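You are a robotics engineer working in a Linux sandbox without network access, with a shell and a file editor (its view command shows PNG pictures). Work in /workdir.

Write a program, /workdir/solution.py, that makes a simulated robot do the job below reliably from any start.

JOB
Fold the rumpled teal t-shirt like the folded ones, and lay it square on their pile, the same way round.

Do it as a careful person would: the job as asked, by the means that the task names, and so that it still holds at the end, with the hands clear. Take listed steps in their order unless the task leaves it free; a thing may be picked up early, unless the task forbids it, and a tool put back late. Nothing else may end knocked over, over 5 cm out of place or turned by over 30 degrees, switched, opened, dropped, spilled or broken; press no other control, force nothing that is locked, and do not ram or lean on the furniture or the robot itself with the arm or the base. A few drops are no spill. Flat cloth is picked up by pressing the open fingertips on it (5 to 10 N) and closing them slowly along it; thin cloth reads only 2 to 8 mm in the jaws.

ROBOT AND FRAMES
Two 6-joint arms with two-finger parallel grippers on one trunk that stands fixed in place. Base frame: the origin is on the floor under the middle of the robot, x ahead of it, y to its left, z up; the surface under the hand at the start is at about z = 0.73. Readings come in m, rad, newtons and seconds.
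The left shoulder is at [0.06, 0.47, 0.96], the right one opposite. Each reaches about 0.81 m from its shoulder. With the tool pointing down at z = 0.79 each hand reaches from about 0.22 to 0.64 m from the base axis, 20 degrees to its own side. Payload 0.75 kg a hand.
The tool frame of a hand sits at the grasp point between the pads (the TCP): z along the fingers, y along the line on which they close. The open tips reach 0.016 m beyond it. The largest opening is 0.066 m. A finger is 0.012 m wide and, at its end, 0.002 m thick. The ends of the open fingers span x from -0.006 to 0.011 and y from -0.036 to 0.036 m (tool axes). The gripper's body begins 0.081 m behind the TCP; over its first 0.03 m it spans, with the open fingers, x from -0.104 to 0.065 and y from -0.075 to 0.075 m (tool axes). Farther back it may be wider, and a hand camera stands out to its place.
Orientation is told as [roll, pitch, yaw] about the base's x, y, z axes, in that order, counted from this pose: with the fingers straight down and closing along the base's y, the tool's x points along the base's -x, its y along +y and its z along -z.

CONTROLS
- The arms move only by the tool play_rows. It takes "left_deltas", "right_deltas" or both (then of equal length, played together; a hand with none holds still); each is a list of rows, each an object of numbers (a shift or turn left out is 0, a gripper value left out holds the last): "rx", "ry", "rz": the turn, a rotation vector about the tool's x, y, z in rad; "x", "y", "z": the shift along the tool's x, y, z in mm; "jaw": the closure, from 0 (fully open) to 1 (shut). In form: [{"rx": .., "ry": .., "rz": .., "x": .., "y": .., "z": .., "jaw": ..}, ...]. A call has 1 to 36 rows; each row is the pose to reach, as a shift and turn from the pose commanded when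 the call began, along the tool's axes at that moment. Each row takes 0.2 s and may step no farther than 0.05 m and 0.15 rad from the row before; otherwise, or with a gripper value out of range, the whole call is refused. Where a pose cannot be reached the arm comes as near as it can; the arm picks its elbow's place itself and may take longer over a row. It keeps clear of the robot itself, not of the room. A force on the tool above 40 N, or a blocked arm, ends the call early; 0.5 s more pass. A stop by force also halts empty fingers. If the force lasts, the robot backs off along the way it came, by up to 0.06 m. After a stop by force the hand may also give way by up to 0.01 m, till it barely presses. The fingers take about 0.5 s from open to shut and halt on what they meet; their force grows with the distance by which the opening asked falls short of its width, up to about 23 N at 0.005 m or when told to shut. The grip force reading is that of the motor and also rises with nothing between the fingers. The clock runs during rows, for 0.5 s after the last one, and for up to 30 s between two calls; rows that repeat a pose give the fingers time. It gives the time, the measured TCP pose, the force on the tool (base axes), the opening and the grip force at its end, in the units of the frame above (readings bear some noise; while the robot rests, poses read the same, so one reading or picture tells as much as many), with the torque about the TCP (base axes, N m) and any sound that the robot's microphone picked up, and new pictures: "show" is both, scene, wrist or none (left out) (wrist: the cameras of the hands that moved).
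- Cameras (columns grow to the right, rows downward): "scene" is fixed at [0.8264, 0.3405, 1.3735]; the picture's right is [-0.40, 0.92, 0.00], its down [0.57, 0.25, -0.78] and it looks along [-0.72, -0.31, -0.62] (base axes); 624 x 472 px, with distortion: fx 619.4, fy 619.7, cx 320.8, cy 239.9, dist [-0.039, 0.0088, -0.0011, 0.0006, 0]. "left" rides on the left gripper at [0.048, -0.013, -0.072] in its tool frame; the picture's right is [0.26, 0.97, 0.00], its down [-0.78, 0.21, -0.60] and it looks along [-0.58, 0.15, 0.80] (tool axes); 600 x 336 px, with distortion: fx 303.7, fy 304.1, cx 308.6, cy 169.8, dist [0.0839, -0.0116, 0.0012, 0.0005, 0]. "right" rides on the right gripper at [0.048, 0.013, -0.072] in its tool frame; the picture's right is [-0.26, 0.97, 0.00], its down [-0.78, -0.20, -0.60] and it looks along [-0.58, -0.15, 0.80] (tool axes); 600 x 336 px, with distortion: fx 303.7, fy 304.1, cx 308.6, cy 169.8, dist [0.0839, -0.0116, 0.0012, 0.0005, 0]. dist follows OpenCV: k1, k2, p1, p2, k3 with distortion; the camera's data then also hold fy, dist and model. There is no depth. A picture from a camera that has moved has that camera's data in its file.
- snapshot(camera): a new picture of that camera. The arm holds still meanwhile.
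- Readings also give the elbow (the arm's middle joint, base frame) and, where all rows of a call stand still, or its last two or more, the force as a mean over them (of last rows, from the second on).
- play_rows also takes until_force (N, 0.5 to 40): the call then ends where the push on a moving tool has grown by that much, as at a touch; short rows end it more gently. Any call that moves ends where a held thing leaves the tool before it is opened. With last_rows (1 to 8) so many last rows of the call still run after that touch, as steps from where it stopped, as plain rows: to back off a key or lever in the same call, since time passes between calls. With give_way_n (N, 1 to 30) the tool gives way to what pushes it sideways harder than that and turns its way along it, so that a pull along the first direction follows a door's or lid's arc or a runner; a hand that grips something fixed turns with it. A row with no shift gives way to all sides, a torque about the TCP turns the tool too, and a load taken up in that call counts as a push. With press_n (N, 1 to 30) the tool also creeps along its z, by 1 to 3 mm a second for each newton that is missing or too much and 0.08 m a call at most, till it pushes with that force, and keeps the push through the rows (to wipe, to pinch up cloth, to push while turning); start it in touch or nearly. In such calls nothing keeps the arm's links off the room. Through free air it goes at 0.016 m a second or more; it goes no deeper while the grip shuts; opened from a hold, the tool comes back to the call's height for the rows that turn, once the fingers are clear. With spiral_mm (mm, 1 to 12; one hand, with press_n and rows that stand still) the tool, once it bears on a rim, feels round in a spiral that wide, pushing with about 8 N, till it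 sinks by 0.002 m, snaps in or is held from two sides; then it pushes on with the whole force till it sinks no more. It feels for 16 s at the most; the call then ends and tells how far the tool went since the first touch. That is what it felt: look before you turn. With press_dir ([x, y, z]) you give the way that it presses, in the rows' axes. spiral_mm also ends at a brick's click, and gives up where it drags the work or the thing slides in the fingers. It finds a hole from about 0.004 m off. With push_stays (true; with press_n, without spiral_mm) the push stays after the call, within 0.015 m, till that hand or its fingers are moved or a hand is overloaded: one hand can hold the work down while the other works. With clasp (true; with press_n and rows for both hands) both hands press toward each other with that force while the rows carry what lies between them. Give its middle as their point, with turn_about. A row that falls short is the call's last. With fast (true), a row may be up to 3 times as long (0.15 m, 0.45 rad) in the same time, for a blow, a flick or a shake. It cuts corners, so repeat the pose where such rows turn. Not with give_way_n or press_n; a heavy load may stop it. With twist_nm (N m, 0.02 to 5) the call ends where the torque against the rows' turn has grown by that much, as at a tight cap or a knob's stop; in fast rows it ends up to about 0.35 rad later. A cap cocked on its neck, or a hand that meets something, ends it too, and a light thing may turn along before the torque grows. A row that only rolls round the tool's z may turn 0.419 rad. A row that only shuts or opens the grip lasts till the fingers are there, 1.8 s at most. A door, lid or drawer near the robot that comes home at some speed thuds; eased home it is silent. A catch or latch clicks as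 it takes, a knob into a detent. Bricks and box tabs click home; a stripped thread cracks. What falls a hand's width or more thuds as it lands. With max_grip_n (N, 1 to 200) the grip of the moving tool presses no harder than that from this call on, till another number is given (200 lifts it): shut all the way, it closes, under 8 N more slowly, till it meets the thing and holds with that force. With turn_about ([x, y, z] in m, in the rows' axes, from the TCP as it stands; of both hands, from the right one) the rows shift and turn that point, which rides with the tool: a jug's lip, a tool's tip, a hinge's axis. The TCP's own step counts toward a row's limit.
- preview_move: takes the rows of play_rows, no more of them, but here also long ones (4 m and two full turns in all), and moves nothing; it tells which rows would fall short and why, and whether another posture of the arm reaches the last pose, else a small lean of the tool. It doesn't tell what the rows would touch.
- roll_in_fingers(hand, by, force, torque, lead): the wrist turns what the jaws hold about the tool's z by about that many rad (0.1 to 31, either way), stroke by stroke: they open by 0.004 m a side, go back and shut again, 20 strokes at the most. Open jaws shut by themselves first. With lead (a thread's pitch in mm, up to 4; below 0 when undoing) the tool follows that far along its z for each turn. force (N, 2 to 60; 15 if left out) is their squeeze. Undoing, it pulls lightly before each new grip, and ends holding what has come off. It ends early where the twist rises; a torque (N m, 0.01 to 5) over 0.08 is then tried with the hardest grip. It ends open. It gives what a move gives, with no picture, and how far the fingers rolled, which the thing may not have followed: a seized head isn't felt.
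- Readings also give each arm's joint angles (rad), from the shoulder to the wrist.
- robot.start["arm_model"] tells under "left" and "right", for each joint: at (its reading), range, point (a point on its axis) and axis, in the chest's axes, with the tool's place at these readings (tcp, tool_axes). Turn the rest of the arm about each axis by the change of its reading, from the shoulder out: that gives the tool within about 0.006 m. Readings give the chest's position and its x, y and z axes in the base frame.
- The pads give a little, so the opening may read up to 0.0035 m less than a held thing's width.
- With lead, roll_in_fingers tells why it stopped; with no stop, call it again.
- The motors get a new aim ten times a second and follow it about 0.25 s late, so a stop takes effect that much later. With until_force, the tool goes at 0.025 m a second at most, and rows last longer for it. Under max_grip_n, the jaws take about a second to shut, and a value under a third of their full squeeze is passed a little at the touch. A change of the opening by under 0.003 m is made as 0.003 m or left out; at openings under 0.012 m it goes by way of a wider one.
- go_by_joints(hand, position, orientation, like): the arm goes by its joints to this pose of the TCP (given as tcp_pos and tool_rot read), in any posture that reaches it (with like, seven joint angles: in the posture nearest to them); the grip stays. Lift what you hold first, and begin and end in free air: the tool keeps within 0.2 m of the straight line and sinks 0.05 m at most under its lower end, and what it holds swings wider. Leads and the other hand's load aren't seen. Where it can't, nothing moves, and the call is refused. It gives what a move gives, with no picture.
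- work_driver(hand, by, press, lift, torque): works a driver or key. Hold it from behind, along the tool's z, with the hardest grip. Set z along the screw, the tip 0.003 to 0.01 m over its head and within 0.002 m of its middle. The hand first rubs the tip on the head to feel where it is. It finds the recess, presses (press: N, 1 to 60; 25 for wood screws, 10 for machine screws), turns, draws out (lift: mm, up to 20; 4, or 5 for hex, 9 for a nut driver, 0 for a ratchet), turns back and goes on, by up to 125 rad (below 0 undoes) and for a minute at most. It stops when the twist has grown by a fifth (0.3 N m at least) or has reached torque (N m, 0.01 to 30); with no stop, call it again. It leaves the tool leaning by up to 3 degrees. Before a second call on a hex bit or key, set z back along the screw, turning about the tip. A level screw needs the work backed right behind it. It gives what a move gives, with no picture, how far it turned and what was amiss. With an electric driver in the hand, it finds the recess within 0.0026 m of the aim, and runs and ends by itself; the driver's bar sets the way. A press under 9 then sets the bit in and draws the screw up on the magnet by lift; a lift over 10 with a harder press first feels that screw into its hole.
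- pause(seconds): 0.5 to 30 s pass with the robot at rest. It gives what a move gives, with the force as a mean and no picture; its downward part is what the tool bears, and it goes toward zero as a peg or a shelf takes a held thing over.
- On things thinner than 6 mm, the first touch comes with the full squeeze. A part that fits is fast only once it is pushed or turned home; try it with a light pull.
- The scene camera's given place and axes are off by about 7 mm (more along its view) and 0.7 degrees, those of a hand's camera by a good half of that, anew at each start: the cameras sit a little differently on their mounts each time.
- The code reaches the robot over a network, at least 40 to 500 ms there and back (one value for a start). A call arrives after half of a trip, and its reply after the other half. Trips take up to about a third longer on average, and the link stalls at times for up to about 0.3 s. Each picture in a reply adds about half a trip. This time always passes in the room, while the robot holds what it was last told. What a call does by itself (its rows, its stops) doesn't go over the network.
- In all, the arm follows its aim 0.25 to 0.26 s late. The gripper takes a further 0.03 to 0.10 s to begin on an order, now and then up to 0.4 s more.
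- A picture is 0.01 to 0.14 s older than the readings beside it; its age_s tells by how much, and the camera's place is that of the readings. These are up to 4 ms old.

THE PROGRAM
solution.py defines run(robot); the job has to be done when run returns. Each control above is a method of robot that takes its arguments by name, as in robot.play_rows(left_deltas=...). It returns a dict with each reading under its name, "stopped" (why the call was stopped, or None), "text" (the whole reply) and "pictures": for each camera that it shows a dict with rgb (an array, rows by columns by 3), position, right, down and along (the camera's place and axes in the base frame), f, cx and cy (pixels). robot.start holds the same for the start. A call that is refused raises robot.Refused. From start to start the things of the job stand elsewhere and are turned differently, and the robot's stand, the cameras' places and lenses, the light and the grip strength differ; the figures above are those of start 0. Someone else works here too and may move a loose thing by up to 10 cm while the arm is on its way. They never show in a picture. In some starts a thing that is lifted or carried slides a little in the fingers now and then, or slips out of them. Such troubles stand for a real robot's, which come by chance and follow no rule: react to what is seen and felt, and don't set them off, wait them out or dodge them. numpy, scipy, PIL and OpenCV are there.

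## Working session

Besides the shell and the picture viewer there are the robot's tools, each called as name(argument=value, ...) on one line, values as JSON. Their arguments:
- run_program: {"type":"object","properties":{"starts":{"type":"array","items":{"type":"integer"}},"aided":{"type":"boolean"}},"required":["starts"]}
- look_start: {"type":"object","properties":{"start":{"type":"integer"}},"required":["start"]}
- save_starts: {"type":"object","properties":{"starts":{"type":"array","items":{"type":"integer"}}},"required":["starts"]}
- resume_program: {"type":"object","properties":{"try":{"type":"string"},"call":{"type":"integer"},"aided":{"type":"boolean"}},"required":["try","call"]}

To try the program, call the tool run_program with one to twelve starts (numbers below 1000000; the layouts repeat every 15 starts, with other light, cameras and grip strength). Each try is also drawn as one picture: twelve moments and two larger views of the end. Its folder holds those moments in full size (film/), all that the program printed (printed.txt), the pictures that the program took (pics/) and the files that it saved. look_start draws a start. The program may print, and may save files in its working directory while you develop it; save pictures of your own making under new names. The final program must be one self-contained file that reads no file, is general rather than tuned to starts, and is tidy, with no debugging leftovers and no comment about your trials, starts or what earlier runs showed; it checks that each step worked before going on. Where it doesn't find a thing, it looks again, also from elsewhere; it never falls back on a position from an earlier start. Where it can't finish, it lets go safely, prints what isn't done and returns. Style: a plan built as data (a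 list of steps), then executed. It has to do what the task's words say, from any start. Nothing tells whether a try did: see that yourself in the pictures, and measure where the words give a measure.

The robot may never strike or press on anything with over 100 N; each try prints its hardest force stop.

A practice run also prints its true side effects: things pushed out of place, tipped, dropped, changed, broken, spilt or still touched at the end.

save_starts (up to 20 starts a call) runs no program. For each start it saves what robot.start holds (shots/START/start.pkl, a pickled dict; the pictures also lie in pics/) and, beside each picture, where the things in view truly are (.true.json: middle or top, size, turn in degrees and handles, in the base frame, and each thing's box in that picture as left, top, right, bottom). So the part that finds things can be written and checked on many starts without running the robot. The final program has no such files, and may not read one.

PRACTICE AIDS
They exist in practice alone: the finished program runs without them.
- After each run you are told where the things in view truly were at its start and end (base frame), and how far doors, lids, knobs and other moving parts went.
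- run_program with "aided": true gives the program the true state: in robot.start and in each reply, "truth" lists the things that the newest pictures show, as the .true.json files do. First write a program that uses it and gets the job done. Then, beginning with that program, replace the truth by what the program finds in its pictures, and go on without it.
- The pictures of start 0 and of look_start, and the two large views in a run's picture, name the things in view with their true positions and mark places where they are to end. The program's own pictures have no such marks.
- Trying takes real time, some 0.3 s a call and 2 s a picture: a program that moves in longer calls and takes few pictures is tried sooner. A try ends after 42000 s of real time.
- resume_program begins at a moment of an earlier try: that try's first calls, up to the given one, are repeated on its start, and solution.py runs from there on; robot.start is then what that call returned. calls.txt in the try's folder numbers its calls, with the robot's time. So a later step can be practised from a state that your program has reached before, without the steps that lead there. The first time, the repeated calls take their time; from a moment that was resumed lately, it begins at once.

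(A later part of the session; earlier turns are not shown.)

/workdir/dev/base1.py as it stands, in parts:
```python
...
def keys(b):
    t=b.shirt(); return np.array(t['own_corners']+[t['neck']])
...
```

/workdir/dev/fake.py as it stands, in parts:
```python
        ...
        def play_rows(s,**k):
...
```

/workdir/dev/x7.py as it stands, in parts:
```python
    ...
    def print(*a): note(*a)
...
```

```bash
cd /workdir && sed -n 1,420p src/p5_job.py
```

```text
# ---------------------------------------------------------------- the job

def mirrored(*points):
    return np.r_[points, np.conj(points)]


STRING = Drape(0.0, [(0.5, 0.53), (0.36, 0.39), (0.04, 0.06), (0.0, 0.025)],
               mirrored(0.02j, 0.25 + 0.07j, 0.48 + 0.03j))
SHAKE = Drape(0.44, [(0.34, 0.33), (0.29, 0.22), (0.0, 0.025)], mirrored(0.22j, 0.27 + 0.17j))
FLATTEN = Drape(0.29, [(0.16, 0.48), (0.36, 0.47), (0.36, 0.47), (0.33, 0.35), (0.04, 0.05), (0.0, 0.02)],
                mirrored(-0.025 + 0.16j, 0.33 + 0.19j, 0.44 + 0.1j))
# The rows for each leg of FLATTEN: it swings the shirt out beyond the hands' reach before it is drawn flat.
FLING = (2, 2, 1, 9, 2)
HALVE = Drape(None, [(0.24, 0.255), (0.03, 0.05), (0.0, 0.025)],
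              mirrored(-0.025 + 0.11j, 0.135j, 0.1 + 0.145j, 0.2 + 0.11j))
HALF_OUTLINE = mirrored(-0.02, -0.02 + 0.08j, -0.02 + 0.16j, 0.06 + 0.195j, 0.12 + 0.22j,
                        0.15 + 0.18j, 0.18 + 0.14j, 0.215 + 0.06j, 0.21)
STACK = Drape(None, [(0.28, 0.295), (0.14, 0.15), (0.04, 0.05), (0.0, 0.022)], None, 0.25)
TUCK = Drape(None, [(0.108, 0.155), (0.108, 0.155), (0.04, 0.05), (0.0, 0.022)], None, 0.06)

# How cloth is pinched: the opening, how far below the surface the fingertips are sent, and the least
# that the jaws read when they hold enough layers.
Grip = namedtuple("Grip", "opening depth thickness")
TIP_GRIP, HEM_GRIP = Grip(0.04, -0.001, 0.001), Grip(0.035, 0.004, 0.001)
SIDE_GRIP, STACK_GRIP, TUCK_GRIP = Grip(0.042, 0.006, 0.0024), Grip(0.054, 0.008, 0.0042), Grip(0.043, 0.005, 0.0024)
FOLD_GRIP = Grip(0.054, -0.005, 0.0048)

# Counted outward from the pile's side: the line at which the first side is taken, with the shirt in the middle, and
# where it is let go; the same for the second side, which is taken where it lies. The first fold rolls inward then.
STACK_TAKE, STACK_LEAVE, TUCK_TAKE, TUCK_LEAVE = -0.022, 0.001, -0.043, -0.013
# How far from its ends the halved shirt is taken, the span that results, and how much shorter the side folds make it.
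END_INSET, FOLD_SPAN, SHRINKAGE = 0.022, 0.162, 0.01
# The folds draw the shirt's collar in and bulge at its other end, so it is set down this far toward the
# pile's collar and turned by this angle.
STACK_AHEAD, STACK_SKEW = 0.014, 0.03
# The rounded edges of a shirt on the pile make it look this much smaller all round.
ROUNDING = 0.006
# The least area that the shirt covers when it is spread out, and when it lies in a single layer.
SPREAD_AREA, FLAT_AREA = 0.055, 0.095
# The most that is allowed for errors of sight when the folded shirt is judged.
SLACK = 0.01
HEM_INSET, FOLD_STRETCH, LONGEST_SPAN, MOST_EFFORT = 0.001, 0.009, 0.5, 45
# A hand that presses down slides away from its shoulder by this share of the way that it is held back.
SPLAY = 0.6
TAUT_FORCE, SLIDE_EFFORT, MOST_SLIDES = 14, 10, 12
# How far the pile may be turned while the shirt is folded onto it.
SLANTS = np.radians(np.r_[-90, -60:76:15])


def shifted(poses, shift):
    return {arm: Pose(pose.position + shift, pose.axes) for arm, pose in poses.items()}


def parted(poses, shift):
    """The left hand shifted this way and the right hand the other."""
    return {arm: Pose(pose.position + at(arm.side * shift, 0.0), pose.axes) for arm, pose in poses.items()}


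def slipped(arms):
    return "the shirt slipped out" if any(arm.width < 0.0008 for arm in arms) else None


def crush(clearance):
    """Grows from 0 as cloth lies closer to the board than this."""
    return excess((0.024 - clearance) / 0.007) + excess((0.052 - clearance) / 0.035)


def ring(middle, radius):
    return middle + radius * np.exp(0.25j * np.pi * np.arange(8))


class Job:
    """What the robot knows of the table, and the steps and tests that PLAN is made of."""

    def __init__(self, robot):
        self.body = Body(robot)
        self.arms = self.body.arms
        self.samples = {}
        self.table = self.pile = self.home = self.board = self.board_home = None
        self.cloth = self.hem = self.front = self.half = self.package = None
        self.tops, self.shunned, self.fetched = [], [], []
        self.on_pile = self.tucked = self.patted = self.pile_moved = self.drawn = self.warned = False
        self.loose = self.slack = 0
        self.widest = SHAKE.span

    # -------------------------------------------------------- looking

    def travel(self, poses, opening, show=None):
        """Bring hands to these poses through free air; one that is idle, or might meet the other, rests first."""
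        now, rests = {arm: arm.goal for arm in self.arms}, {arm: posture(arm, *OVERVIEWS[-1]) for arm in self.arms}
        stops = [{arm: rest} for arm, rest in rests.items() if arm not in poses and rows_needed(arm.goal, rest) > 0.5]
        if squeeze(now, poses):
            stops = in_turn(now, rests) + in_turn(rests, poses)[:-1]
        stopped = (stops and self.body.move(*map(Way, stops), between=by_joints)
                   or self.body.move(Way(poses, opening), Way(poses), between=by_joints, show=show))
        if stopped:
            raise Setback(stopped)

    def view_from(self, poses):
        self.travel(poses, JAW_SPAN, "wrist")
        views = self.body.views()
        self.samples.update((view.arm, view) for view in views)
        return views

    def views_from(self, postures):
        return [view for numbers in postures
                for view in self.view_from({arm: posture(arm, *numbers) for arm in self.arms})]

    def close_views(self, points, z, count, earlier=()):
        arm, views = min(self.arms, key=lambda arm: abs(flat(arm.shoulder) - points.mean())), list(earlier)
        for _ in range(count):
            views += self.view_from({arm: vantage(self.samples[arm], points, z, views)})
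        return views

    def survey(self):
        """Calibrate the arms and find the table and the pile; a second round looks from other places."""
        views = []
        for offset, enough in ((0, 20), ((-0.02, 0.03, -0.01, 0.15, 0.05, -0.05), 10)):
            views += self.views_from(np.add(SURVEY, offset))
            for arm in self.arms:
                mask_fingers(arm, views)
            table = find_table(views) if len(calibrate(self.arms, views)) >= enough else None
            near = None if table is None else spot_pile(views, table)
            if near is not None:
                for arm in self.arms:
                    arm.walls = far_edges(table)
                self.measure_pile(near)
                self.table = table
                return
        raise Setback("the table or the pile cannot be made out")

    def measure_pile(self, near, collar=None):
        """Find the pile and its board close to a point, with the collar roughly this way if that is known.

        The pile is found by its orange shirt, or by the teal one once that covers it.
        """
        views = []
        for radius in (0.14, 0.19, 0.24):
            views = self.close_views(ring(near, radius), TABLE_Z + 0.06, 2 if views else 3, views)
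            pile = self.pile_under_shirt(views, collar) if self.on_pile else find_pile(views, near, collar)
            if pile:
                guess = (carried(self.board, self.pile, pile) if self.board
                         else pile._replace(width=BOARD_WIDTH, length=BOARD_LENGTH))
                board = find_board(views, guess)
                self.pile, self.board = pile, board or guess
                if board:
                    break
        if not pile:
            raise Setback("the pile cannot be made out")
        if not self.on_pile:
            self.tops.append(pile.top)
            self.pile = pile._replace(top=np.median(self.tops))
        if not (self.pile_moved or self.on_pile):
            self.home, self.board_home = self.pile, self.board

    def pile_under_shirt(self, views, collar):
        cloth = Cloth(views, self.table, self.cloth.z)
        package = cloth.folded(collar) if cloth.whole else None
        if package is None:
            return None
        pile = carried(self.pile, self.package, package)
        self.cloth, self.package = cloth, package
        return pile

    def look(self):
        """Find the shirt and work out how it lies."""
        if self.table is None:
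            self.survey()
        self.hem = self.front = self.half = self.package = None
        if self.on_pile:
            self.look_on_pile()
        if not self.on_pile:
            self.look_on_table()

    def look_on_pile(self):
        views = []
        for radius in (0.16, 0.21):
            views = self.close_views(ring(self.pile.middle, radius), self.pile.top, 2 if views else 3, views)
            self.cloth = Cloth(views, self.table, self.pile.top + 0.018)
            if self.cloth.whole and self.cloth.emblem is not None:
                break
        board = self.tucked and self.loose and find_board(views, self.board)
        if board and abs(board.middle - self.board.middle) > 0.007:
            self.pile, self.board = carried(self.pile, self.board, board), board
        self.on_pile = self.cloth.area > 0 and (self.cloth.inside(ring(self.pile.middle, 0.06)) > 0).any()
        self.package = self.cloth.folded(self.pile.collar) if self.on_pile else None

    def look_on_table(self):
        views = []
        for postures in (OVERVIEWS, [numbers for numbers in SURVEY if numbers not in OVERVIEWS]):
            views += self.views_from(postures)
            self.cloth = Cloth(views, self.table)
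            if self.cloth.whole:
                break
        if self.cloth.area < SPREAD_AREA:
            self.cloth = Cloth(views, self.table, TABLE_Z + 0.02)
        elif self.cloth.area < FLAT_AREA:
            self.half = Cloth(views, self.table, TABLE_Z + 0.01).front(SHIRT_LENGTH / 2 + 0.01)
        if self.cloth.firm.sum() * CLOTH_GRID.cell ** 2 < 0.004:
            raise Setback("the shirt cannot be found on the table")
        if self.is_spread():
            self.hem, self.front = self.cloth.hem(), self.cloth.front(SHIRT_LENGTH)

    def room(self):
        """How far each cell of ROOM_GRID lies inside the table's edge and clear of the pile and its way home."""
        off_boards = [beyond(board, ROOM_GRID.points) - 0.025 for board in self.lane(self.home) + [self.board]]
        off_walls = [-0.03 - wall.beyond(ROOM_GRID.points) for wall in self.body.left.walls]
        return np.min([self.table] + off_boards + off_walls, 0)

    # -------------------------------------------------------- tests

    @property
    def width(self):
        return self.pile.width + 2 * ROUNDING

    @property
    def length(self):
        return self.pile.length + 2 * ROUNDING

    @property
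    def fold_line(self):
        """How far from its middle the shirt's first side is folded."""
        return self.width / 2 + STACK_TAKE

    def is_pile_home(self):
        return all(abs(now.middle - home.middle) < 0.033 and abs(np.angle(now.collar / home.collar)) < 0.3
                   for now, home in ((self.pile, self.home), (self.board, self.board_home)))

    def is_at_hand(self):
        return not (self.on_pile or self.drawn) and self.pinch_effort(*self.cloth.tips(0.024), LOOSE) < 20

    def is_spread(self):
        return not (self.on_pile or self.drawn) and self.cloth.area > SPREAD_AREA

    def shows_hem(self):
        return self.hem is not None

    def lies_face_up(self):
        return self.front is not None

    def is_halved(self):
        half = self.half
        return (half is not None and abs(half.length - SHRINKAGE - self.length) < 0.02 and half.bow < 0.012
                and ((half.cloth.outline - half.neck) / half.way).real.max() < 0.018)

    def print_miss(self):
        """How far the print lies from its place on the pile: toward the collar + i * toward the pile's left."""
        return (self.cloth.emblem - self.pile.middle) / self.pile.collar - (self.length / 2 - NECK_TO_PRINT)

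    def corner_misses(self):
        """The same for the folded shirt's corners, those of the collar's end first."""
        wanted = self.pile._replace(width=self.width, length=self.length)
        return (corners_of(self.package) - corners_of(wanted)) / self.pile.collar

    def fault(self):
        """By how much the folded shirt fails the worst of its measures: size, edges, and what sticks out."""
        package, misses = self.package, self.corner_misses()
        return max(abs(package.width - self.width) - 0.021, abs(package.length - self.length) - 0.025,
                   np.abs(misses.imag).max() - 0.026, np.abs(misses.real).max() - 0.029,
                   beyond(package, self.cloth.outline).max() - 0.015)

    def is_on_top(self):
        """Whether the shirt lies on the pile, within reach of both hands, with the print about in its place."""
        return self.on_pile and self.loose and self.cloth.emblem is not None and abs(self.print_miss()) < 0.08

    def is_ready_to_stack(self):
        return self.is_on_top() or (self.is_halved() and self.next_draw() is None)

    def is_half_stacked(self):
        """Whether the shirt lies on the pile with one side folded under and the print still over toward that side."""
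        if not self.is_on_top():
            return False
        miss, collar = self.print_miss(), self.pile.collar
        folded = self.cloth.reach(self.cloth.emblem + collar * np.linspace(-0.04, 0.08, 13), -1j * self.loose * collar)
        return (abs(miss.real) < 0.05 and -self.loose * miss.imag > (0.02 if self.tucked else -0.01)
                and np.abs(folded - self.fold_line).max() < 0.045)

    def is_stacked(self):
        """Whether the shirt lies folded and square on the pile; a slight fault is let be where it is hard to mend."""
        if self.package is None or not self.tucked:
            return False
        fault = self.fault()
        if not self.loose:
            return fault < 1.6 * SLACK
        return (self.is_on_top() and abs(self.print_miss()) < 0.04
                and (fault < self.slack or (fault < SLACK and self.stack_move().effort > MOST_EFFORT / 2)))

    def is_patted(self):
        return self.patted and self.is_stacked()

    def is_done(self):
        return self.is_patted() and self.is_pile_home()

    # -------------------------------------------------------- handling cloth

    def approach(self, poses, opening, height, show=None):
        """Come down to this height above the poses, and note how far off the hands come to rest."""
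        self.travel(shifted(poses, 0.14 * UP), opening)
        stopped = self.body.move(Way(shifted(poses, height * UP), rows=4), show=show)
        if stopped or not all([arm.settle() for arm in poses]):
            raise Setback("the hands cannot get at the shirt")

    def pinch(self, move, grip):
        """Press the open fingertips on the cloth and close them along it; a hand that gets too little goes deeper."""
        if move.effort > MOST_EFFORT:
            raise OutOfReach("the hands cannot do that from here")
        body, spots = self.body, [flat(tip_of(arm, move.holds[0])) for arm in move.poses[0]]
        poses = {arm: Pose(pose.position + 0.008 * abs(pose.axes[2, 0]) * UP, pose.axes)
                 for arm, pose in move.poses[0].items()}
        self.approach(poses, grip.opening, 0.035, "wrist")
        self.warned = not (self.on_pile or self.warned) and self.cloth.has_moved(body.views(), spots)
        if self.warned:
            raise Setback("the shirt seems to have been moved")
        lacking = poses
        for depth in grip.depth + np.array([0.0, 0.004, 0.008]):
            splay = SPLAY * (depth + 0.003)
            down = {arm: Pose(pose.position + at(splay * unit(flat(arm.shoulder - pose.position)), -depth), pose.axes)
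                    for arm, pose in lacking.items()}
            stopped = body.move(Way(shifted(lacking, 0.008 * UP), grip.opening),
                                Way(down, rows=2), Way(down), Way(down, 0.0))
            if stopped or any(arm.width > 0.6 * grip.opening for arm in lacking):
                body.move(Way({arm: arm.goal for arm in lacking}, 0.0))
            lacking = {arm: lacking[arm] for arm in lacking if not grip.thickness <= arm.width < 0.6 * grip.opening}
            if not lacking:
                return
        if not all(0.001 <= arm.width < 0.6 * grip.opening for arm in lacking):
            raise Setback("a pinch came up empty")

    def let_go(self, arms, away=0j):
        """Open the hands where they are, then take them up."""
        poses = {arm: arm.goal for arm in arms}
        if self.body.move(Way(poses, 0.03), Way(shifted(poses, at(away, 0.025)), rows=2),
                          Way(shifted(poses, at(away, 0.14)))):
            self.body.move(Way({arm: Pose(arm.goal.position + 0.1 * UP, arm.goal.axes) for arm in arms}, 0.03))

    def withdraw(self):
        """Open and raise whichever hand is down at the table."""
        low = [arm for arm in self.arms if arm.pose().position[2] < TABLE_Z + 0.13]
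        if low:
            self.let_go(low)

    def pull_taut(self, poses, line, most):
        """Part the hands until the cloth between them pulls; returns how far each went."""
        self.body.move(Way(parted(poses, 0.015 * line), rows=2))
        self.body.move(Way(parted(poses, most * line)), until_force=TAUT_FORCE)
        return line * np.mean([arm.side * (flat(arm.goal.position - poses[arm].position) / line).real for arm in poses])

    def put_back(self, poses):
        """Go back along a lift that was cut short, and let go where it began."""
        reached = np.argmin([sum(rows_needed(arm.goal, pose) for arm, pose in stop.items()) for stop in poses])
        self.body.move(*map(Way, poses[1:reached][::-1]), Way(shifted(poses[0], 0.02 * UP)))
        self.let_go(poses[0])

    def check_hold(self, arms):
        """If the shirt dangles from one hand after the other has lost it, heap it well inside the table's edge."""
        holders = [arm for arm in arms if not slipped([arm]) and arm.goal.position[2] > TABLE_Z + 0.24]
        if not (holders and slipped(arms)):
            return
        room = self.room()
        places = ROOM_GRID.points[::6, ::6][room[::6, ::6] > 0]
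        costs = cramp(room, ring(places[:, None], 0.13).T) + self.pinch_effort(places - 0.12j, places + 0.12j)
        low = Hold(places[costs.argmin()], TABLE_Z + 0.04, 1j)
        down, above = plan_move(holders, [low], [low._replace(z=TABLE_Z + 0.4)], LOOSE).poses
        self.body.move(Way({arm: arm.goal for arm in arms if arm not in holders}, 0.03, 2))
        self.travel(above, 0.0)
        self.body.move(Way(down))
        self.let_go(holders)
        raise Setback("the shirt slipped out of one hand")

    def carry(self, move, spread=0.0, fling=None):
        """Lift the pinched cloth, lay it down and let go. While it hangs, it may be spread by up to so much."""
        poses, last = move.poses, move.holds[-1]
        stopped = self.body.move(*map(Way, poses[1:move.hang + 1])) or slipped(poses[0])
        if stopped:
            self.check_hold(poses[0])
            self.put_back(poses[:move.hang + 1])
            raise Setback(stopped)
        if spread > 0.03:
            gained = self.pull_taut(poses[move.hang], last.line, spread / 2)
            poses = [parted(stop, gained) for stop in poses]
            self.check_hold(poses[0])
        laying = poses[move.hang + 1:]
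        if fling:
            stopped = self.body.move(*(Way(stop, rows=rows) for stop, rows in zip(laying, fling)), fast=True)
        else:
            stopped = self.body.move(*map(Way, laying))
        if stopped:
            self.check_hold(poses[0])
            self.body.move(Way(poses[-1]))
        lost = slipped(poses[0])
        self.let_go(poses[0], 0.015 * unit(last.middle - move.holds[-2].middle))
        if lost:
            raise Setback(lost)

    def perform(self, move, grip, **manner):
        self.pinch(move, grip)
        self.carry(move, **manner)

    def pinch_effort(self, first, second, leans=ROUGH):
        return np.min([effort(self.arms, [hold], leans) for hold in pinches(first, second)], 0)

    def takes(self, first, second, leans=FINE):
        """The ways of pinching two points that are not much harder than the easiest."""
        holds = pinches(first, second)
        efforts = [effort(self.arms, [hold], leans) for hold in holds]
        return [hold for hold, own in zip(holds, efforts) if own < min(efforts) + 4]

    # -------------------------------------------------------- steps with the shirt

    def fetch(self):
        """Drag the shirt to where both hands can take it: by one end if it can be, and not twice by the same spot."""
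        if self.drawn and not self.on_pile:
            return self.return_pile()
        places = ROOM_GRID.points[::6, ::6][self.room()[::6, ::6] > 0.05]
        tips, floor = ([self.pile.middle] * 2, self.pile.top) if self.on_pile else (self.cloth.tips(0.024), TABLE_Z)
        moves = []
        for arm in self.arms:
            for spot in tips + [self.cloth.nearest(flat(arm.shoulder) + 0.3, 0.025)] * (not self.on_pile):
```

```bash
cd /workdir && sed -n 420,760p src/p5_job.py
```

```text
            for spot in tips + [self.cloth.nearest(flat(arm.shoulder) + 0.3, 0.025)] * (not self.on_pile):
                other = max(tips, key=lambda tip: abs(tip - spot))
                apart = np.abs(other - places)
                costs = (self.pinch_effort(places, places + unit(other - places) * np.clip(apart, 0.3, SHAKE.span))
                         + excess((0.38 - apart) / 0.03) + 5 * np.abs(places - spot))
                best = np.argmin(costs + excess((np.abs(places - flat(arm.shoulder)) - 0.64) / 0.02))
                holds = [Hold(spot + share * (places[best] - spot), z, unit(places[best] - spot))
                         for share, z in ((0, floor), (0.1, floor + 0.08), (0.5, floor + 0.12), (1, TABLE_Z + 0.025))]
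                repeats = sum(abs(spot - old) < 0.02 for old in self.fetched)
                drawback = min(costs[best], 20) + 12 * (spot not in tips) + 12 * repeats
                moves.append(plan_move([arm], holds[:2], holds[2:], LOOSE)._replace(drawback=drawback))
        move = cheapest(moves)
        self.fetched.append(move.holds[0].middle)
        self.perform(move, TIP_GRIP)

    def string_out(self):
        """Hang the shirt by one end and lay it out in a line, then by the end that hung lowest."""
        def afterwards(place):
            return self.pinch_effort(place(0.02), place(0.46))

        held = self.cloth.middle
        for again in (False, True):
            if again:
                self.look()
            tip = max(self.cloth.tips(0.018), key=lambda tip: abs(tip - held))
            arm = min(self.arms, key=lambda arm: abs(tip - flat(arm.shoulder)))
            move = cheapest(plan_drape([arm], self.room(), Hold(tip, TABLE_Z, 1j), STRING, trail, afterwards, LOOSE)
                            for trail in (1, -1))
            self.perform(move, TIP_GRIP)
            held = move.holds[-1].middle
        self.widest = LONGEST_SPAN

    def shake(self, first, second, drape, widest):
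        """Lift the shirt by two spots, pull it taut and lay it down again."""
        def afterwards(place):
            return self.pinch_effort(place(0.25 + 0.145j), place(0.25 - 0.145j))

        drape = drape._replace(span=max(abs(first - second), 0.28))
        move = cheapest(plan_drape(self.arms, self.room(), pinch, drape, 1, afterwards, LOOSE)
                        for pinch in self.takes(first, second, LOOSE))
        self.perform(move, TIP_GRIP, spread=widest - drape.span)

    def turn_out(self):
        """Shake the shirt by another pair of corners, and so high that what lies folded under falls out."""
        self.shake(*self.cloth.other_tips(0.024), SHAKE._replace(way=[(0.34, 0.43)] + SHAKE.way), SHAKE.span)

    def shake_out(self):
        self.shake(*self.cloth.tips(0.024), SHAKE, self.widest)

    def lay_flat(self):
        """Lift the shirt by the corners of its hem and lay it down with the print on top."""
        def afterwards(place):
            return self.pinch_effort(place(0.2 + 0.145j), place(0.2 - 0.145j))

        way, emblem = unit(self.hem[-1] - self.hem[0]), self.cloth.emblem
        first, last = self.hem[0] + way * (0.014 + 1j * HEM_INSET), self.hem[-1] + way * (-0.014 + 1j * HEM_INSET)
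        face_up = (emblem is not None and ((emblem - first) / way).imag > 0.18
                   and self.cloth.reach(emblem, 1j * way) > 0.08)
        trail = -1 if face_up else 1
        move = cheapest(plan_drape(self.arms, self.room(), pinch, FLATTEN, trail * np.sign((pinch.line / way).real),
                                   afterwards) for pinch in self.takes(first, last))
        self.perform(move, HEM_GRIP, fling=FLING)

    def halve(self):
        """Lift the shirt across its middle and lay it down on its lower half, clear of the pile's way."""
        def afterwards(place):
            return self.onward(place, *self.stations).min(-1)

        front = self.front
        sides = (front.place(front.length - self.length + 1j * side * (front.half_width(side) - 0.014))
                 for side in (1, -1))
        self.perform(cheapest(plan_drape(self.arms, self.room(), pinch, HALVE._replace(span=pinch.span + FOLD_STRETCH),
                                         np.sign((1j * front.way / pinch.line).real), afterwards)
                              for pinch in self.takes(*sides)), SIDE_GRIP)

    def stack_holds(self, pile, side, hand, span, ahead=0.0):
        """The holds with which a halved shirt, taken by the fold line of one side, is laid on a pile.

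        `hand` is 1 if the left hand has the collar's end, else -1. The shirt is laid so far to that side
        that the other fold line comes to lie where it can be pinched.
        """
        middle = pile.middle + pile.collar * (ahead + 1j * side * (self.width / 2 + STACK_LEAVE))
        line = hand * pile.collar * np.exp(1j * side * STACK_SKEW)
        return drape_holds(STACK._replace(span=span + FOLD_STRETCH), middle, line, side * hand, pile.top)

    def tuck_holds(self, pile, side, hand, span, ahead=0.0):
        """The holds with which the side that hangs over a pile's edge is folded under."""
        middle = pile.middle + pile.collar * (ahead + 1j * side * (self.width / 2 + TUCK_LEAVE))
        return drape_holds(TUCK._replace(span=span + FOLD_STRETCH), middle, hand * pile.collar, side * hand, pile.top)

    def key_holds(self, pile):
        """The first and last holds of both folds onto a pile, for each first side and hand that may be used."""
        return {(side, hand): self.tuck_holds(pile, -side, hand, FOLD_SPAN)[::-3]
                + self.stack_holds(pile, side, hand, FOLD_SPAN)[::3] for side in (1, -1) for hand in (1, -1)}

    def stack_efforts(self, pile):
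        return {key: effort(self.arms, holds, ALOFT, pile) for key, holds in self.key_holds(pile).items()}

    def onward(self, place, goals, costs):
        """How hard it is to draw the pile to each goal and fold a halved shirt onto it there.

        `place` gives the points of one or more such shirts on the table, `costs` are the goals' stack_efforts.
        """
        way, efforts = place(1) - place(0), []
        for (side, hand), cost in costs.items():
            pinch = Hold(place(0.1 + 1j * side * self.fold_line), TABLE_Z, hand * way, FOLD_SPAN)
            efforts.append(np.add.outer(effort(self.arms, [pinch], WRY), cost)
                           + 0.5 * swing_between(np.asarray(pinch.line)[..., None], hand * goals.collar) ** 2)
        outline = np.array([place(point) for point in HALF_OUTLINE])[..., None]
        clearance = reduce(np.minimum, (beyond(board, point) for board in self.lane(goals) for point in outline))
        return (np.min(efforts, 0) + crush(clearance) + 12 * slide_length(self.pile, goals, self.rim_side)
                + excess((np.abs(np.angle(goals.collar / self.home.collar)) - 1.1) / 0.2))

    def stack_move(self):
        pile, half, moves = self.pile, self.half, []
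        for side in [-self.loose] if self.on_pile else (1, -1):
            if self.on_pile:
                way, floor = pile.collar, pile.top
                middle = self.cloth.emblem + way * (NECK_TO_PRINT - self.length / 2)
                ends = self.cloth.fold_ends(way, side, END_INSET)
            else:
                way, floor = half.way, TABLE_Z
                middle = half.place(half.length / 2)
                ends = half.cloth.ends(way, side * self.fold_line, END_INSET)
            for hand, pinch in zip((-1, 1), pinches(*ends, floor)):
                ahead = ((pinch.middle - middle) / way).real + STACK_AHEAD
                holds = self.stack_holds(pile, side, hand, pinch.span, ahead)
                move = plan_move(self.arms, lifting(pinch, holds[0], STACK.clear), holds, pile=pile)
                afterwards = effort(self.arms, self.tuck_holds(pile, -side, hand, pinch.span)[::-1], ALOFT, pile)
                moves.append(move._replace(drawback=afterwards + crossing(pinch)))
        return cheapest(moves)

    def stack(self):
        """Lift the halved shirt by one side's fold line and draw it onto the pile, so that this side folds under.

        A shirt that lies badly on the pile is lifted by the same fold again; the other side then falls open.
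        """
        move = self.stack_move()
        self.slack = min(self.slack + self.tucked * SLACK / 3, SLACK)
        self.pinch(move, FOLD_GRIP if self.on_pile else STACK_GRIP)
        self.on_pile, self.tucked, self.patted = True, False, False
        self.loose = -np.sign(((move.holds[-1].middle - self.pile.middle) / self.pile.collar).imag)
        self.carry(move)

    def tuck(self):
        """Lift the side that hangs over the pile's edge by its fold line and lay it down folded under.

        The fingertips keep off the pile's rounded edges, by which they would push its top shirt about.
        """
        pile, side, moves = self.pile, self.loose, []
        emblem = (self.cloth.emblem - pile.middle) / pile.collar
        offset = min(self.width / 2 + 0.003, self.width / 2 + TUCK_TAKE - side * emblem.imag)
        ends = (self.cloth.ends(pile.collar, side * offset, END_INSET) - pile.middle) / pile.collar
        ends = np.clip(ends.real, 0.026 - self.length / 2, self.length / 2 - 0.036) + 1j * ends.imag
        ahead = ends.real.mean() + np.clip(self.length / 2 - NECK_TO_PRINT + 0.004 - emblem.real, -0.015, 0.015)
        for hand, pinch in zip((-1, 1), pinches(*pile.middle + pile.collar * ends, pile.top)):
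            holds = self.tuck_holds(pile, side, hand, pinch.span, ahead)
            moves.append(plan_move(self.arms, lifting(pinch, holds[0], TUCK.clear), holds, pile=pile))
        move = cheapest(moves)
        self.pinch(move, TUCK_GRIP)
        self.tucked = True
        self.carry(move)

    def pat(self):
        """Press down the two corners at which the folds lie thickest, with whichever hand gets there more easily."""
        self.patted, self.slack, z = True, max(self.slack, SLACK / 2), self.pile.top + 0.006
        inner = self.package._replace(width=self.package.width - 0.06, length=self.package.length - 0.05)
        for point in corners_of(inner)[2:]:
            move = cheapest(plan_move([arm], [Hold(point, z, line)], [Hold(point, z + 0.09, line)], LOOSE, self.pile)
                            for arm in self.arms for line in self.pile.collar * np.array([1, 1j]))
            if move.effort < MOST_EFFORT / 2:
                poses = move.poses[0]
                self.approach(poses, 0.02, 0.055)
                self.body.move(Way(poses, rows=5), Way(poses, rows=3))
                self.body.move(Way(shifted(poses, 0.04 * UP), rows=4), Way(shifted(poses, 0.14 * UP)))

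    # -------------------------------------------------------- steps with the pile

    @cached_property
    def rim_side(self):
        """The side of the pile that faces the middle of the table."""
        return np.sign(((ROOM_GRID.points[self.table > 0].mean() - self.home.middle) / self.home.collar).imag)

    @cached_property
    def rim_reach(self):
        return RimReach(self.arms)

    @cached_property
    def stations(self):
        """Places at which both hands can fold a shirt onto the pile, and their stack_efforts: for each way
        that the pile may be turned, those nearest to its home."""
        home, cells = self.home, ROOM_GRID.points[::5, ::5][self.table[::5, ::5] > self.home.length / 2 + 0.01]
        middles, collars = np.meshgrid(cells, home.collar * np.exp(1j * SLANTS))
        goals = home._replace(middle=middles, collar=collars)
        far = np.min([stretch(self.arms, holds) for holds in self.key_holds(goals).values()], 0)
        rows, nearest = np.arange(len(SLANTS))[:, None], np.argsort(excess(far - 4) + np.abs(cells - home.middle))
        goals = some(goals, (nearest[:, :60] + rows * len(cells)).ravel())
        costs = self.stack_efforts(goals._replace(middle=goals.middle + 0.01 * unit(home.middle - goals.middle)))
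        merits = np.min(list(costs.values()), 0) + 150 * np.abs(goals.middle - home.middle)
        best = (np.argsort(merits.reshape(-1, 60))[:, :20] + rows * 60).ravel()
        return some(goals, best), {key: cost[best] for key, cost in costs.items()}

    def lane(self, goal):
        """The places that the board passes as it takes the pile to a goal."""
        board, goal = self.board, carried(self.board, self.pile, goal)
        return [goal._replace(middle=goal.middle + share * (board.middle - goal.middle),
                              collar=goal.collar * (board.collar / goal.collar) ** share)
                for share in (0, 0.2, 0.4, 0.7)]

    def next_slide(self, goal, gain, cloth):
        """The slide that takes the board on toward a goal, keeping it on the table and off these points of cloth,
        and the hand's move for it; None if the board is close enough."""
        def hindrance(boards, points):
            clearance = reduce(np.minimum, (beyond(boards, point) for point in cloth), np.inf)
            extent = np.abs(boards.collar.real) * BOARD_LENGTH + np.abs(boards.collar.imag) * BOARD_WIDTH
            return (excess((brink - ROOM_GRID.sample(self.table, boards.middle)) / 0.01) + crush(clearance)
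                    + excess((STAND_FRONT + 0.055 + extent / 2 - boards.middle.real) / 0.01)
                    + excess((0.02 - ROOM_GRID.sample(self.table, points)) / 0.02).sum(0)
                    + sum(4 * np.exp(-np.abs((points[0] - first) / 0.03) ** 2 - np.abs((points[1] - last) / 0.1) ** 2)
                          for first, last in self.shunned))

        brink, options = min(0.11, ROOM_GRID.sample(self.table, self.board_home.middle)), []
        search = partial(first_slide, self.rim_reach, self.board, goal, gain, self.rim_side, hindrance)
        for slide in islice(iter(search, None), 5):
            options.append((slide, cheapest(poking(arm, slide) for arm in self.arms)))
            if options[-1][1].effort < SLIDE_EFFORT:
                break
            self.shunned.append(slide.points)
        return min(options, key=lambda option: option[1].effort, default=None)

    def next_draw(self):
        """The slide toward the best station for the halved shirt; None if the pile lies about as well already."""
        goals, costs = self.stations
        efforts = self.onward(self.half.place, goals, costs)
        gain = self.onward(self.half.place, self.pile, self.stack_efforts(self.pile)).min() - efforts.min()
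        goal = carried(self.board, self.pile, some(goals, efforts.argmin()))
        return self.next_slide(goal, gain / 2, self.cloth.outline[::8]) if gain > 2 else None

    def next_return(self):
        """The slide toward home; if the shirts have shifted on the board, each makes up for half of that."""
        home, under = self.board_home, carried(self.board, self.pile, self.home)
        goal = home._replace(middle=(home.middle + under.middle) / 2, collar=unit(home.collar + under.collar))
        cloth = self.cloth.outline[::8] if self.cloth.area and not self.on_pile else ()
        return self.next_slide(goal, 0 if self.is_pile_home() else 12, cloth)

    def slide(self, slide, move):
        """Press a fingertip down and take the board along; a slide that hardly moves it is shunned from then on."""
        body, start, touch, (above, first, last, away) = self.body, self.board, slide.touch, move.poses
        arm, aside = next(iter(first)), at(-0.015 * slide.inwards[0], 0.0)
        self.travel(above, 0.0)
        if (body.move(Way(shifted(first, aside + 0.012 * UP), rows=10), Way(shifted(first, 0.5 * aside + 0.008 * UP)))
                or not arm.settle() or body.move(Way(shifted(first, 0.005 * UP)), Way(first))):
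            self.shunned.append(slide.points)
            raise Setback("the hand cannot get at the board")
        self.pile_moved = self.drawn = True
        body.move(Way(first, rows=8), Way(last, rows=int(abs(slide.points[1] - slide.points[0]) / touch.step) + 1),
                  press_n=touch.force, press_dir=(-arm.command.axes[2]).tolist())
        rest = {arm: arm.pose()}
        away = shifted(rest, away[arm].position - last[arm].position)
        body.move(Way(shifted(away, -0.09 * UP)), Way(shifted(away, 0.03 * UP)), Way(away, rows=2))
        arm.stay()
        self.measure_pile(slide.board.middle, slide.board.collar)
        if slide_length(start, self.board, self.rim_side) < 0.25 * slide_length(start, slide.board, self.rim_side):
            self.shunned.append(slide.points)

    def move_pile(self, next_slide):
        self.measure_pile(self.pile.middle, self.pile.collar)
        for slide in islice(iter(next_slide, None), MOST_SLIDES):
            self.slide(*slide)

    def draw_pile(self):
        self.move_pile(self.next_draw)

    def return_pile(self):
        self.loose = 0
        self.move_pile(self.next_return)
        self.drawn, self.shunned = False, []


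# ---------------------------------------------------------------- the plan

# A step is skipped when its result, or that of a later one, shows. After so many tries it gives way to an earlier one.
Step = namedtuple("Step", "name act done tries")

PLAN = [
    Step("bring the shirt within reach of both hands", Job.fetch, Job.is_at_hand, np.inf),
    Step("string it out if nothing else helped", Job.string_out, Job.is_spread, 3),
    Step("shake it by other corners if the first pair did not help", Job.turn_out, Job.is_at_hand, 2),
    Step("shake it out until its hem shows", Job.shake_out, Job.shows_hem, 1),
    Step("lay it flat and face up", Job.lay_flat, Job.lies_face_up, 3),
    Step("fold it in half", Job.halve, Job.is_halved, 2),
    Step("draw the pile within reach of both hands", Job.draw_pile, Job.is_ready_to_stack, 4),
    Step("lay it on the pile with one side folded under", Job.stack, Job.is_half_stacked, 3),
    Step("fold the other side under", Job.tuck, Job.is_stacked, 3),
    Step("pat it flat", Job.pat, Job.is_patted, np.inf),
    Step("slide the pile back to its place", Job.return_pile, Job.is_done, np.inf),
]
MOST_STEPS, MOST_LOOKS = 40, 3


def execute(job, plan):
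    """Look, then take the step after the furthest one whose result shows; returns the steps that are left."""
    left, tries, looks = plan, np.zeros(len(plan)), 0
    for _ in range(MOST_STEPS):
        number, looks = 0, looks + 1
        if looks > MOST_LOOKS:
            break
        try:
            job.look()
            looks = 0
            ready = [0] + [k + 1 for k, step in enumerate(plan) if step.done(job)]
            left = plan[ready[-1]:]
            if not left:
                break
            number = max((k for k in ready if tries[k] < plan[k].tries), default=0)
            print(plan[number].name)
            plan[number].act(job)
            tries[number] += 1
            tries[number + 1:] = 0
        except (Setback, job.body.robot.Refused) as setback:
            print(f"  setback: {setback}")
            tries[number] += np.inf if isinstance(setback, OutOfReach) else 0.5
            job.withdraw()
    return left


def run(robot):
    job = Job(robot)
    left = execute(job, PLAN)
    try:
        if left and job.pile_moved and not job.is_pile_home():
            job.return_pile()
        job.travel({arm: posture(arm, *OVERVIEWS[-1]) for arm in job.arms}, JAW_SPAN)
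    except (Setback, robot.Refused) as setback:
        print(f"  setback: {setback}")
        job.withdraw()
    print("Not done: " + "; ".join(step.name for step in left) if left else "Done: the shirt lies folded on the pile.")
```

```bash
cd /workdir && ls; ls runs 2>/dev/null | tail -5; ls dev | head -100
```

```text
__pycache__
dev
mont.py
pics
runs
shots
solution.py
src
src_old
src_s1
src_s10
src_s11
src_s12
src_s13
src_s14
src_s15
src_s16
src_s2
src_s3
src_s4
src_s5
src_s6
src_s7
src_s8
src_s9
start0
viz
051_start330
051_start334
051_start337
051_start349
051_start364
base0.py
base1.py
c1.py
c2.py
c3.py
cal0.py
cal1.py
cal2.py
chain.py
chain2.py
dry.py
e1.py
e2.py
e3.py
e4.py
e5.py
e6.py
e7.py
e8.py
err_31.pkl
err_46.pkl
f0.py
f1.py
f10.py
f11.py
f12.py
f13.py
f14.py
f15.py
f16.py
f17.py
f18.py
f19.py
f2.py
f20.py
f3.py
f4.py
f5.py
f6.py
f7.py
f8.py
f9.py
fake.py
fake_truth.py
g1.py
g1.sh
g10.py
g11.py
g12.py
g13.py
g2.py
g3.py
g4.py
g5.py
g6.py
g7.py
g8.py
g9.py
h1.py
h2.py
h3.py
h4.py
h5.py
h6.py
h7.py
h8.py
i0.py
i1.py
i2.py
i3.py
i4.py
i5.py
j1.py
j2.py
j3.py
j4.py
j5.py
j6.py
j7.py
j8.py
k1.py
k2.py
m1.py
m2.py
m3.py
m4.py
m5.py
m6.py
m7.py
mk.sh
n1.py
n2.py
n3.py
n4.py
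n5.py
n6.py
n7.py
o1.py
o2.py
o3.py
```

```bash
cd /workdir && ls runs/051_start349 && cat runs/051_start349/printed.txt && wc -l runs/051_start349/calls.txt && head -c 1500 runs/051_start349/calls.txt && cat dev/q16.py && ls dev | tail -40
```

```text
calls.txt
film
film.png
pics
printed.txt
solution.py
shake it out until its hem shows
lay it flat and face up
fold it in half
draw the pile within reach of both hands
lay it on the pile with one side folded under
fold the other side under
  setback: the hands cannot get at the shirt
fold the other side under
  setback: the hands cannot get at the shirt
fold the other side under
  setback: the hands cannot get at the shirt
fold the other side under
  setback: the hands cannot get at the shirt
fold the other side under
  setback: the hands cannot get at the shirt
fold the other side under
  setback: the hands cannot get at the shirt
lay it on the pile with one side folded under
  setback: the hands cannot do that from here
bring the shirt within reach of both hands
bring the shirt within reach of both hands
shake it out until its hem shows
lay it flat and face up
  setback: the hands cannot do that from here
shake it by other corners if the first pair did not help
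  setback: the shirt slipped out
bring the shirt within reach of both hands
shake it out until its hem shows
shake it by other corners if the first pair did not help
lay it flat and face up
shake it out until its hem shows
shake it by other corners if the first pair did not help
shake it out until its hem shows
string it out if nothing else helped
shake it out until its hem shows
lay it flat and face up
lay it flat and face up
fold it in half
draw the pile within reach of both hands
lay it on the pile with one side folded under
fold the other side under
pat it flat
slide the pile back to its place
Done: the shirt lies folded on the pile.
510 runs/051_start349/calls.txt
1 4.2 s play_rows
2 7.3 s play_rows
3 9.9 s play_rows
4 12.0 s play_rows
5 14.0 s play_rows
6 15.9 s play_rows
7 18.7 s play_rows
8 21.9 s play_rows
9 25.4 s play_rows
10 27.3 s play_rows
11 29.1 s play_rows
12 32.3 s play_rows
13 34.5 s play_rows
14 65.6 s play_rows
15 66.7 s play_rows
16 70.9 s play_rows
17 73.4 s play_rows
18 76.0 s play_rows
19 85.5 s play_rows
20 86.5 s play_rows
21 88.6 s play_rows
22 90.4 s play_rows
23 98.5 s play_rows
24 100.0 s play_rows
25 106.8 s play_rows
26 110.8 s play_rows
27 112.0 s play_rows
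28 115.2 s play_rows
29 118.3 s play_rows
30 120.4 s play_rows
31 126.5 s play_rows
32 128.5 s play_rows
33 130.3 s play_rows
34 140.2 s play_rows
35 141.7 s play_rows
36 143.9 s play_rows
37 147.1 s play_rows
38 151.3 s play_rows
39 154.2 s play_rows
40 159.7 s play_rows
41 161.7 s play_rows
42 163.5 s play_rows
43 190.4 s play_rows
44 191.9 s play_rows
45 198.6 s play_rows
46 201.5 s play_rows
47 204.2 s play_rows
48 206.6 s play_rows
49 210.3 s play_rows
50 212.3 s play_rows
51 214.2 s play_rows
52 224.1 s play_rows
53 227.6 s play_rows
54 232.2 s play_rows
55 241.7 s play_rows
56 244.6 s play_rows
57 245.6 s play_rows
58 249.5 s play_rows
59 251.5 s play_rows
60 254.1 s play_rows
61 260.5 s play_rows
62 264.2 s play_rows
63 276.4 s play_rows
64 279.3 s play_rows
65 280.4 s play_rows
66 284.4 s play_rows
67 286.5 s play_rows
68 289.0 s play_rows
69 297.1 s play_rows
70 297.9 s play_rows
71 301.8 s play_rows
72 310.6 s play_rows
73 313.6 s play_rows
74# replay of a plain run's decisions from its pictures
exec(open('/workdir/dev/q2.py').read().split("if __name__")[0])
def revive(r):
    F,view,table,V,n=rebuild(r); near=spot_pile(V,table); W=[view(f) for f in F[26:29]]; home=find_pile(W,near); bh=find_board(W,home._replace(width=BOARD_WIDTH,length=BOARD_LENGTH))
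    num=[int(os.path.basename(f).split('_')[0]) for f in F]
    job=Job.__new__(Job); job.arms=sorted({v.arm for v in V},key=lambda a:a.name); job.body=type('B',(),dict(left=job.arms[0],right=job.arms[1]))
    for a in job.arms: a.walls=far_edges(table)
    job.table=table; job.home=job.pile=home; job.board=job.board_home=bh; job.on_pile=job.tucked=job.drawn=False; job.loose=job.slack=0; job.widest=SHAKE.span; job.shunned=[]; job.fetched=[]; job.half=None
    return job,lambda *ks:[view(f) for f,k in zip(F,num) if k in ks]
def show(t,move,col=(0,0,255)):
    for a in move.poses[0]:
        P=[flat(tip_of(a,h)) for h in move.holds]; t.line(P,col); t.dot(P[0],col,4); t.dot(P[move.hang],(255,0,0),4); t.dot(P[-1],(0,255,0),4)
def edge(t,job): t.line(ROOM_GRID.place_of(outline_of(job.table>0)),(255,255,255),True)
q6.py
q7.py
q8.py
q9.py
sheet.py
sub.py
t1.py
t10.py
t2.py
t3.py
t4.py
t5.py
t6.py
t7.py
t8.py
t9.py
v1.py
v10.py
v2.py
v3.py
v4.py
v5.py
v6.py
v7.py
v8.py
v9.py
vis0.py
why.py
wrap.py
x1.py
x2.py
x3.py
x4.py
x5.py
x6.py
x7.py
x8.py
x9.py
y.py
z.py
```

```bash
cd /workdir && ls runs/051_start349/pics | grep png | head -120 | tr '\n' ' '; echo; sed -n 70,135p runs/051_start349/calls.txt | tr '\n' ';'; echo; ls -t dev | head -8; cat dev/$(ls -t dev | head -1)
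```

```text
000_left.png 000_right.png 000_scene.png 001_left.png 001_right.png 002_left.png 002_right.png 004_left.png 004_right.png 005_left.png 005_right.png 006_left.png 006_right.png 008_left.png 008_right.png 009_left.png 009_right.png 010_left.png 010_right.png 012_left.png 012_right.png 013_left.png 013_right.png 015_left.png 015_right.png 016_left.png 016_right.png 018_left.png 018_right.png 022_right.png 024_right.png 025_right.png 029_left.png 029_right.png 030_left.png 030_right.png 031_left.png 031_right.png 034_left.png 034_right.png 043_left.png 043_right.png 045_left.png 045_right.png 046_left.png 046_right.png 049_left.png 049_right.png 055_left.png 055_right.png 057_left.png 057_right.png 058_left.png 058_right.png 061_left.png 061_right.png 067_left.png 067_right.png 068_left.png 068_right.png 070_left.png 070_right.png 071_right.png 073_right.png 074_right.png 081_right.png 082_right.png 084_right.png 091_right.png 094_right.png 095_right.png 102_right.png 103_right.png 105_right.png 112_right.png 114_right.png 115_right.png 122_right.png 123_right.png 125_right.png 126_left.png 126_right.png 127_left.png 127_right.png 128_left.png 128_right.png 130_left.png 130_right.png 138_right.png 139_right.png 140_right.png 144_left.png 144_right.png 147_right.png 148_right.png 150_right.png 152_left.png 152_right.png 155_right.png 156_right.png 158_right.png 160_left.png 160_right.png 163_right.png 164_right.png 165_right.png 168_left.png 168_right.png 171_right.png 172_right.png 173_right.png 176_left.png 176_right.png 179_right.png 180_right.png 181_right.png 183_left.png 183_right.png 187_right.png 188_right.png 
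70 297.9 s play_rows;71 301.8 s play_rows;72 310.6 s play_rows;73 313.6 s play_rows;74 314.7 s play_rows;75 318.5 s play_rows;76 320.6 s play_rows;77 323.7 s play_rows;78 330.8 s play_rows;79 333.2 s play_rows;80 345.3 s play_rows;81 348.1 s play_rows;82 349.2 s play_rows;83 353.7 s play_rows;84 355.7 s play_rows;85 357.9 s play_rows;86 365.9 s play_rows;87 367.0 s play_rows;88 371.0 s play_rows;89 376.1 s play_rows;90 379.0 s play_rows;91 380.0 s play_rows;92 384.5 s play_rows;93 386.5 s play_rows;94 389.1 s play_rows;95 391.7 s play_rows;96 395.2 s play_rows;97 399.8 s play_rows;98 401.9 s play_rows;99 403.7 s play_rows;100 408.7 s play_rows;101 410.1 s play_rows;102 413.2 s play_rows;103 416.9 s play_rows;104 420.4 s play_rows;105 423.0 s play_rows;106 423.9 s play_rows;107 427.9 s play_rows;108 430.2 s play_rows;109 434.4 s play_rows;110 438.2 s play_rows;111 441.7 s play_rows;112 446.1 s play_rows;113 447.6 s play_rows;114 449.9 s play_rows;115 454.4 s play_rows;116 457.1 s play_rows;117 463.2 s play_rows;118 465.7 s play_rows;119 470.9 s play_rows;120 472.4 s play_rows;121 474.6 s play_rows;122 479.2 s play_rows;123 482.0 s play_rows;124 488.1 s play_rows;125 490.5 s play_rows;126 495.6 s play_rows;127 497.1 s play_rows;128 499.1 s play_rows;129 503.6 s play_rows;130 506.3 s play_rows;131 512.3 s play_rows;132 514.7 s play_rows;133 519.9 s play_rows;134 521.3 s play_rows;135 523.3 s play_rows;
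q16.py
q15.py
q14.py
q13.py
q12.py
g13.py
q11.py
q10.py
# replay of a plain run's decisions from its pictures
exec(open('/workdir/dev/q2.py').read().split("if __name__")[0])
def revive(r):
    F,view,table,V,n=rebuild(r); near=spot_pile(V,table); W=[view(f) for f in F[26:29]]; home=find_pile(W,near); bh=find_board(W,home._replace(width=BOARD_WIDTH,length=BOARD_LENGTH))
    num=[int(os.path.basename(f).split('_')[0]) for f in F]
    job=Job.__new__(Job); job.arms=sorted({v.arm for v in V},key=lambda a:a.name); job.body=type('B',(),dict(left=job.arms[0],right=job.arms[1]))
    for a in job.arms: a.walls=far_edges(table)
    job.table=table; job.home=job.pile=home; job.board=job.board_home=bh; job.on_pile=job.tucked=job.drawn=False; job.loose=job.slack=0; job.widest=SHAKE.span; job.shunned=[]; job.fetched=[]; job.half=None
    return job,lambda *ks:[view(f) for f,k in zip(F,num) if k in ks]
def show(t,move,col=(0,0,255)):
    for a in move.poses[0]:
        P=[flat(tip_of(a,h)) for h in move.holds]; t.line(P,col); t.dot(P[0],col,4); t.dot(P[move.hang],(255,0,0),4); t.dot(P[-1],(0,255,0),4)
def edge(t,job): t.line(ROOM_GRID.place_of(outline_of(job.table>0)),(255,255,255),True)
```

```bash
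cd /workdir && sed -n 118,190p runs/051_start349/calls.txt | tr '\n' ';'; echo; cat runs/051_start349/pics/144_left.json; echo; ls runs/051_start349/pics | grep png | tail -3
```

```text
118 465.7 s play_rows;119 470.9 s play_rows;120 472.4 s play_rows;121 474.6 s play_rows;122 479.2 s play_rows;123 482.0 s play_rows;124 488.1 s play_rows;125 490.5 s play_rows;126 495.6 s play_rows;127 497.1 s play_rows;128 499.1 s play_rows;129 503.6 s play_rows;130 506.3 s play_rows;131 512.3 s play_rows;132 514.7 s play_rows;133 519.9 s play_rows;134 521.3 s play_rows;135 523.3 s play_rows;136 527.9 s play_rows;137 530.5 s play_rows;138 536.5 s play_rows;139 539.1 s play_rows;140 544.3 s play_rows;141 545.9 s play_rows;142 548.0 s play_rows;143 552.6 s play_rows;144 555.3 s play_rows;145 561.4 s play_rows;146 563.8 s play_rows;147 569.0 s play_rows;148 570.4 s play_rows;149 572.4 s play_rows;150 576.9 s play_rows;151 579.6 s play_rows;152 585.6 s play_rows;153 588.1 s play_rows;154 593.3 s play_rows;155 597.6 s play_rows;156 600.6 s play_rows;157 603.4 s play_rows;158 604.9 s play_rows;159 611.5 s play_rows;160 613.4 s play_rows;161 615.2 s play_rows;162 622.0 s play_rows;163 625.7 s play_rows;164 631.8 s play_rows;165 634.2 s play_rows;166 636.5 s play_rows;167 644.5 s play_rows;168 645.6 s play_rows;169 649.5 s play_rows;170 651.6 s play_rows;171 653.4 s play_rows;172 656.2 s play_rows;173 660.4 s play_rows;174 662.9 s play_rows;175 673.0 s play_rows;176 675.9 s play_rows;177 677.0 s play_rows;178 682.5 s play_rows;179 684.6 s play_rows;180 687.1 s play_rows;181 693.6 s play_rows;182 697.1 s play_rows;183 706.4 s play_rows;184 709.4 s play_rows;185 710.4 s play_rows;186 714.3 s play_rows;187 716.4 s play_rows;188 718.9 s play_rows;189 725.4 s play_rows;190 728.8 s play_rows;
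{"position": [0.3514, -0.0577, 0.9059], "right": [0.4098, 0.8891, -0.2037], "down": [0.3764, 0.0385, 0.9256], "along": [0.8308, -0.456, -0.319], "f": 303.7, "cx": 308.6, "cy": 169.8, "fy": 304.1, "dist": [0.0839, -0.0116, 0.0012, 0.0005, 0], "model": "radial", "age_s": 0.017}
564_right.png
565_right.png
566_right.png
```

```bash
cd /workdir && cat > solution.py <<'EOF'
import numpy as np
from scipy.spatial.transform import Rotation
def run(robot):
    print(robot.start["text"] if "text" in robot.start else robot.start.keys())
    r = robot.start
    def show(r):
        print({k: v for k, v in r.items() if k not in ("pictures", "text", "arm_model")})
    show(r)
    for dz in (0, -10, -10, -10):
        axes = Rotation.from_euler("xyz", r["left_tool_rot"]).as_matrix() @ np.diag([-1.0, 1, -1])
        d = axes.T @ np.array([0, 0, dz])
        rows = [dict(x=float(d[0]), y=float(d[1]), z=float(d[2]))] * 2
        print("preview", robot.preview_move(left_deltas=rows)["text"])
        r = robot.play_rows(left_deltas=rows, show="both")
        print(dz, r["text"])
EOF
```

```text
(no output)
```

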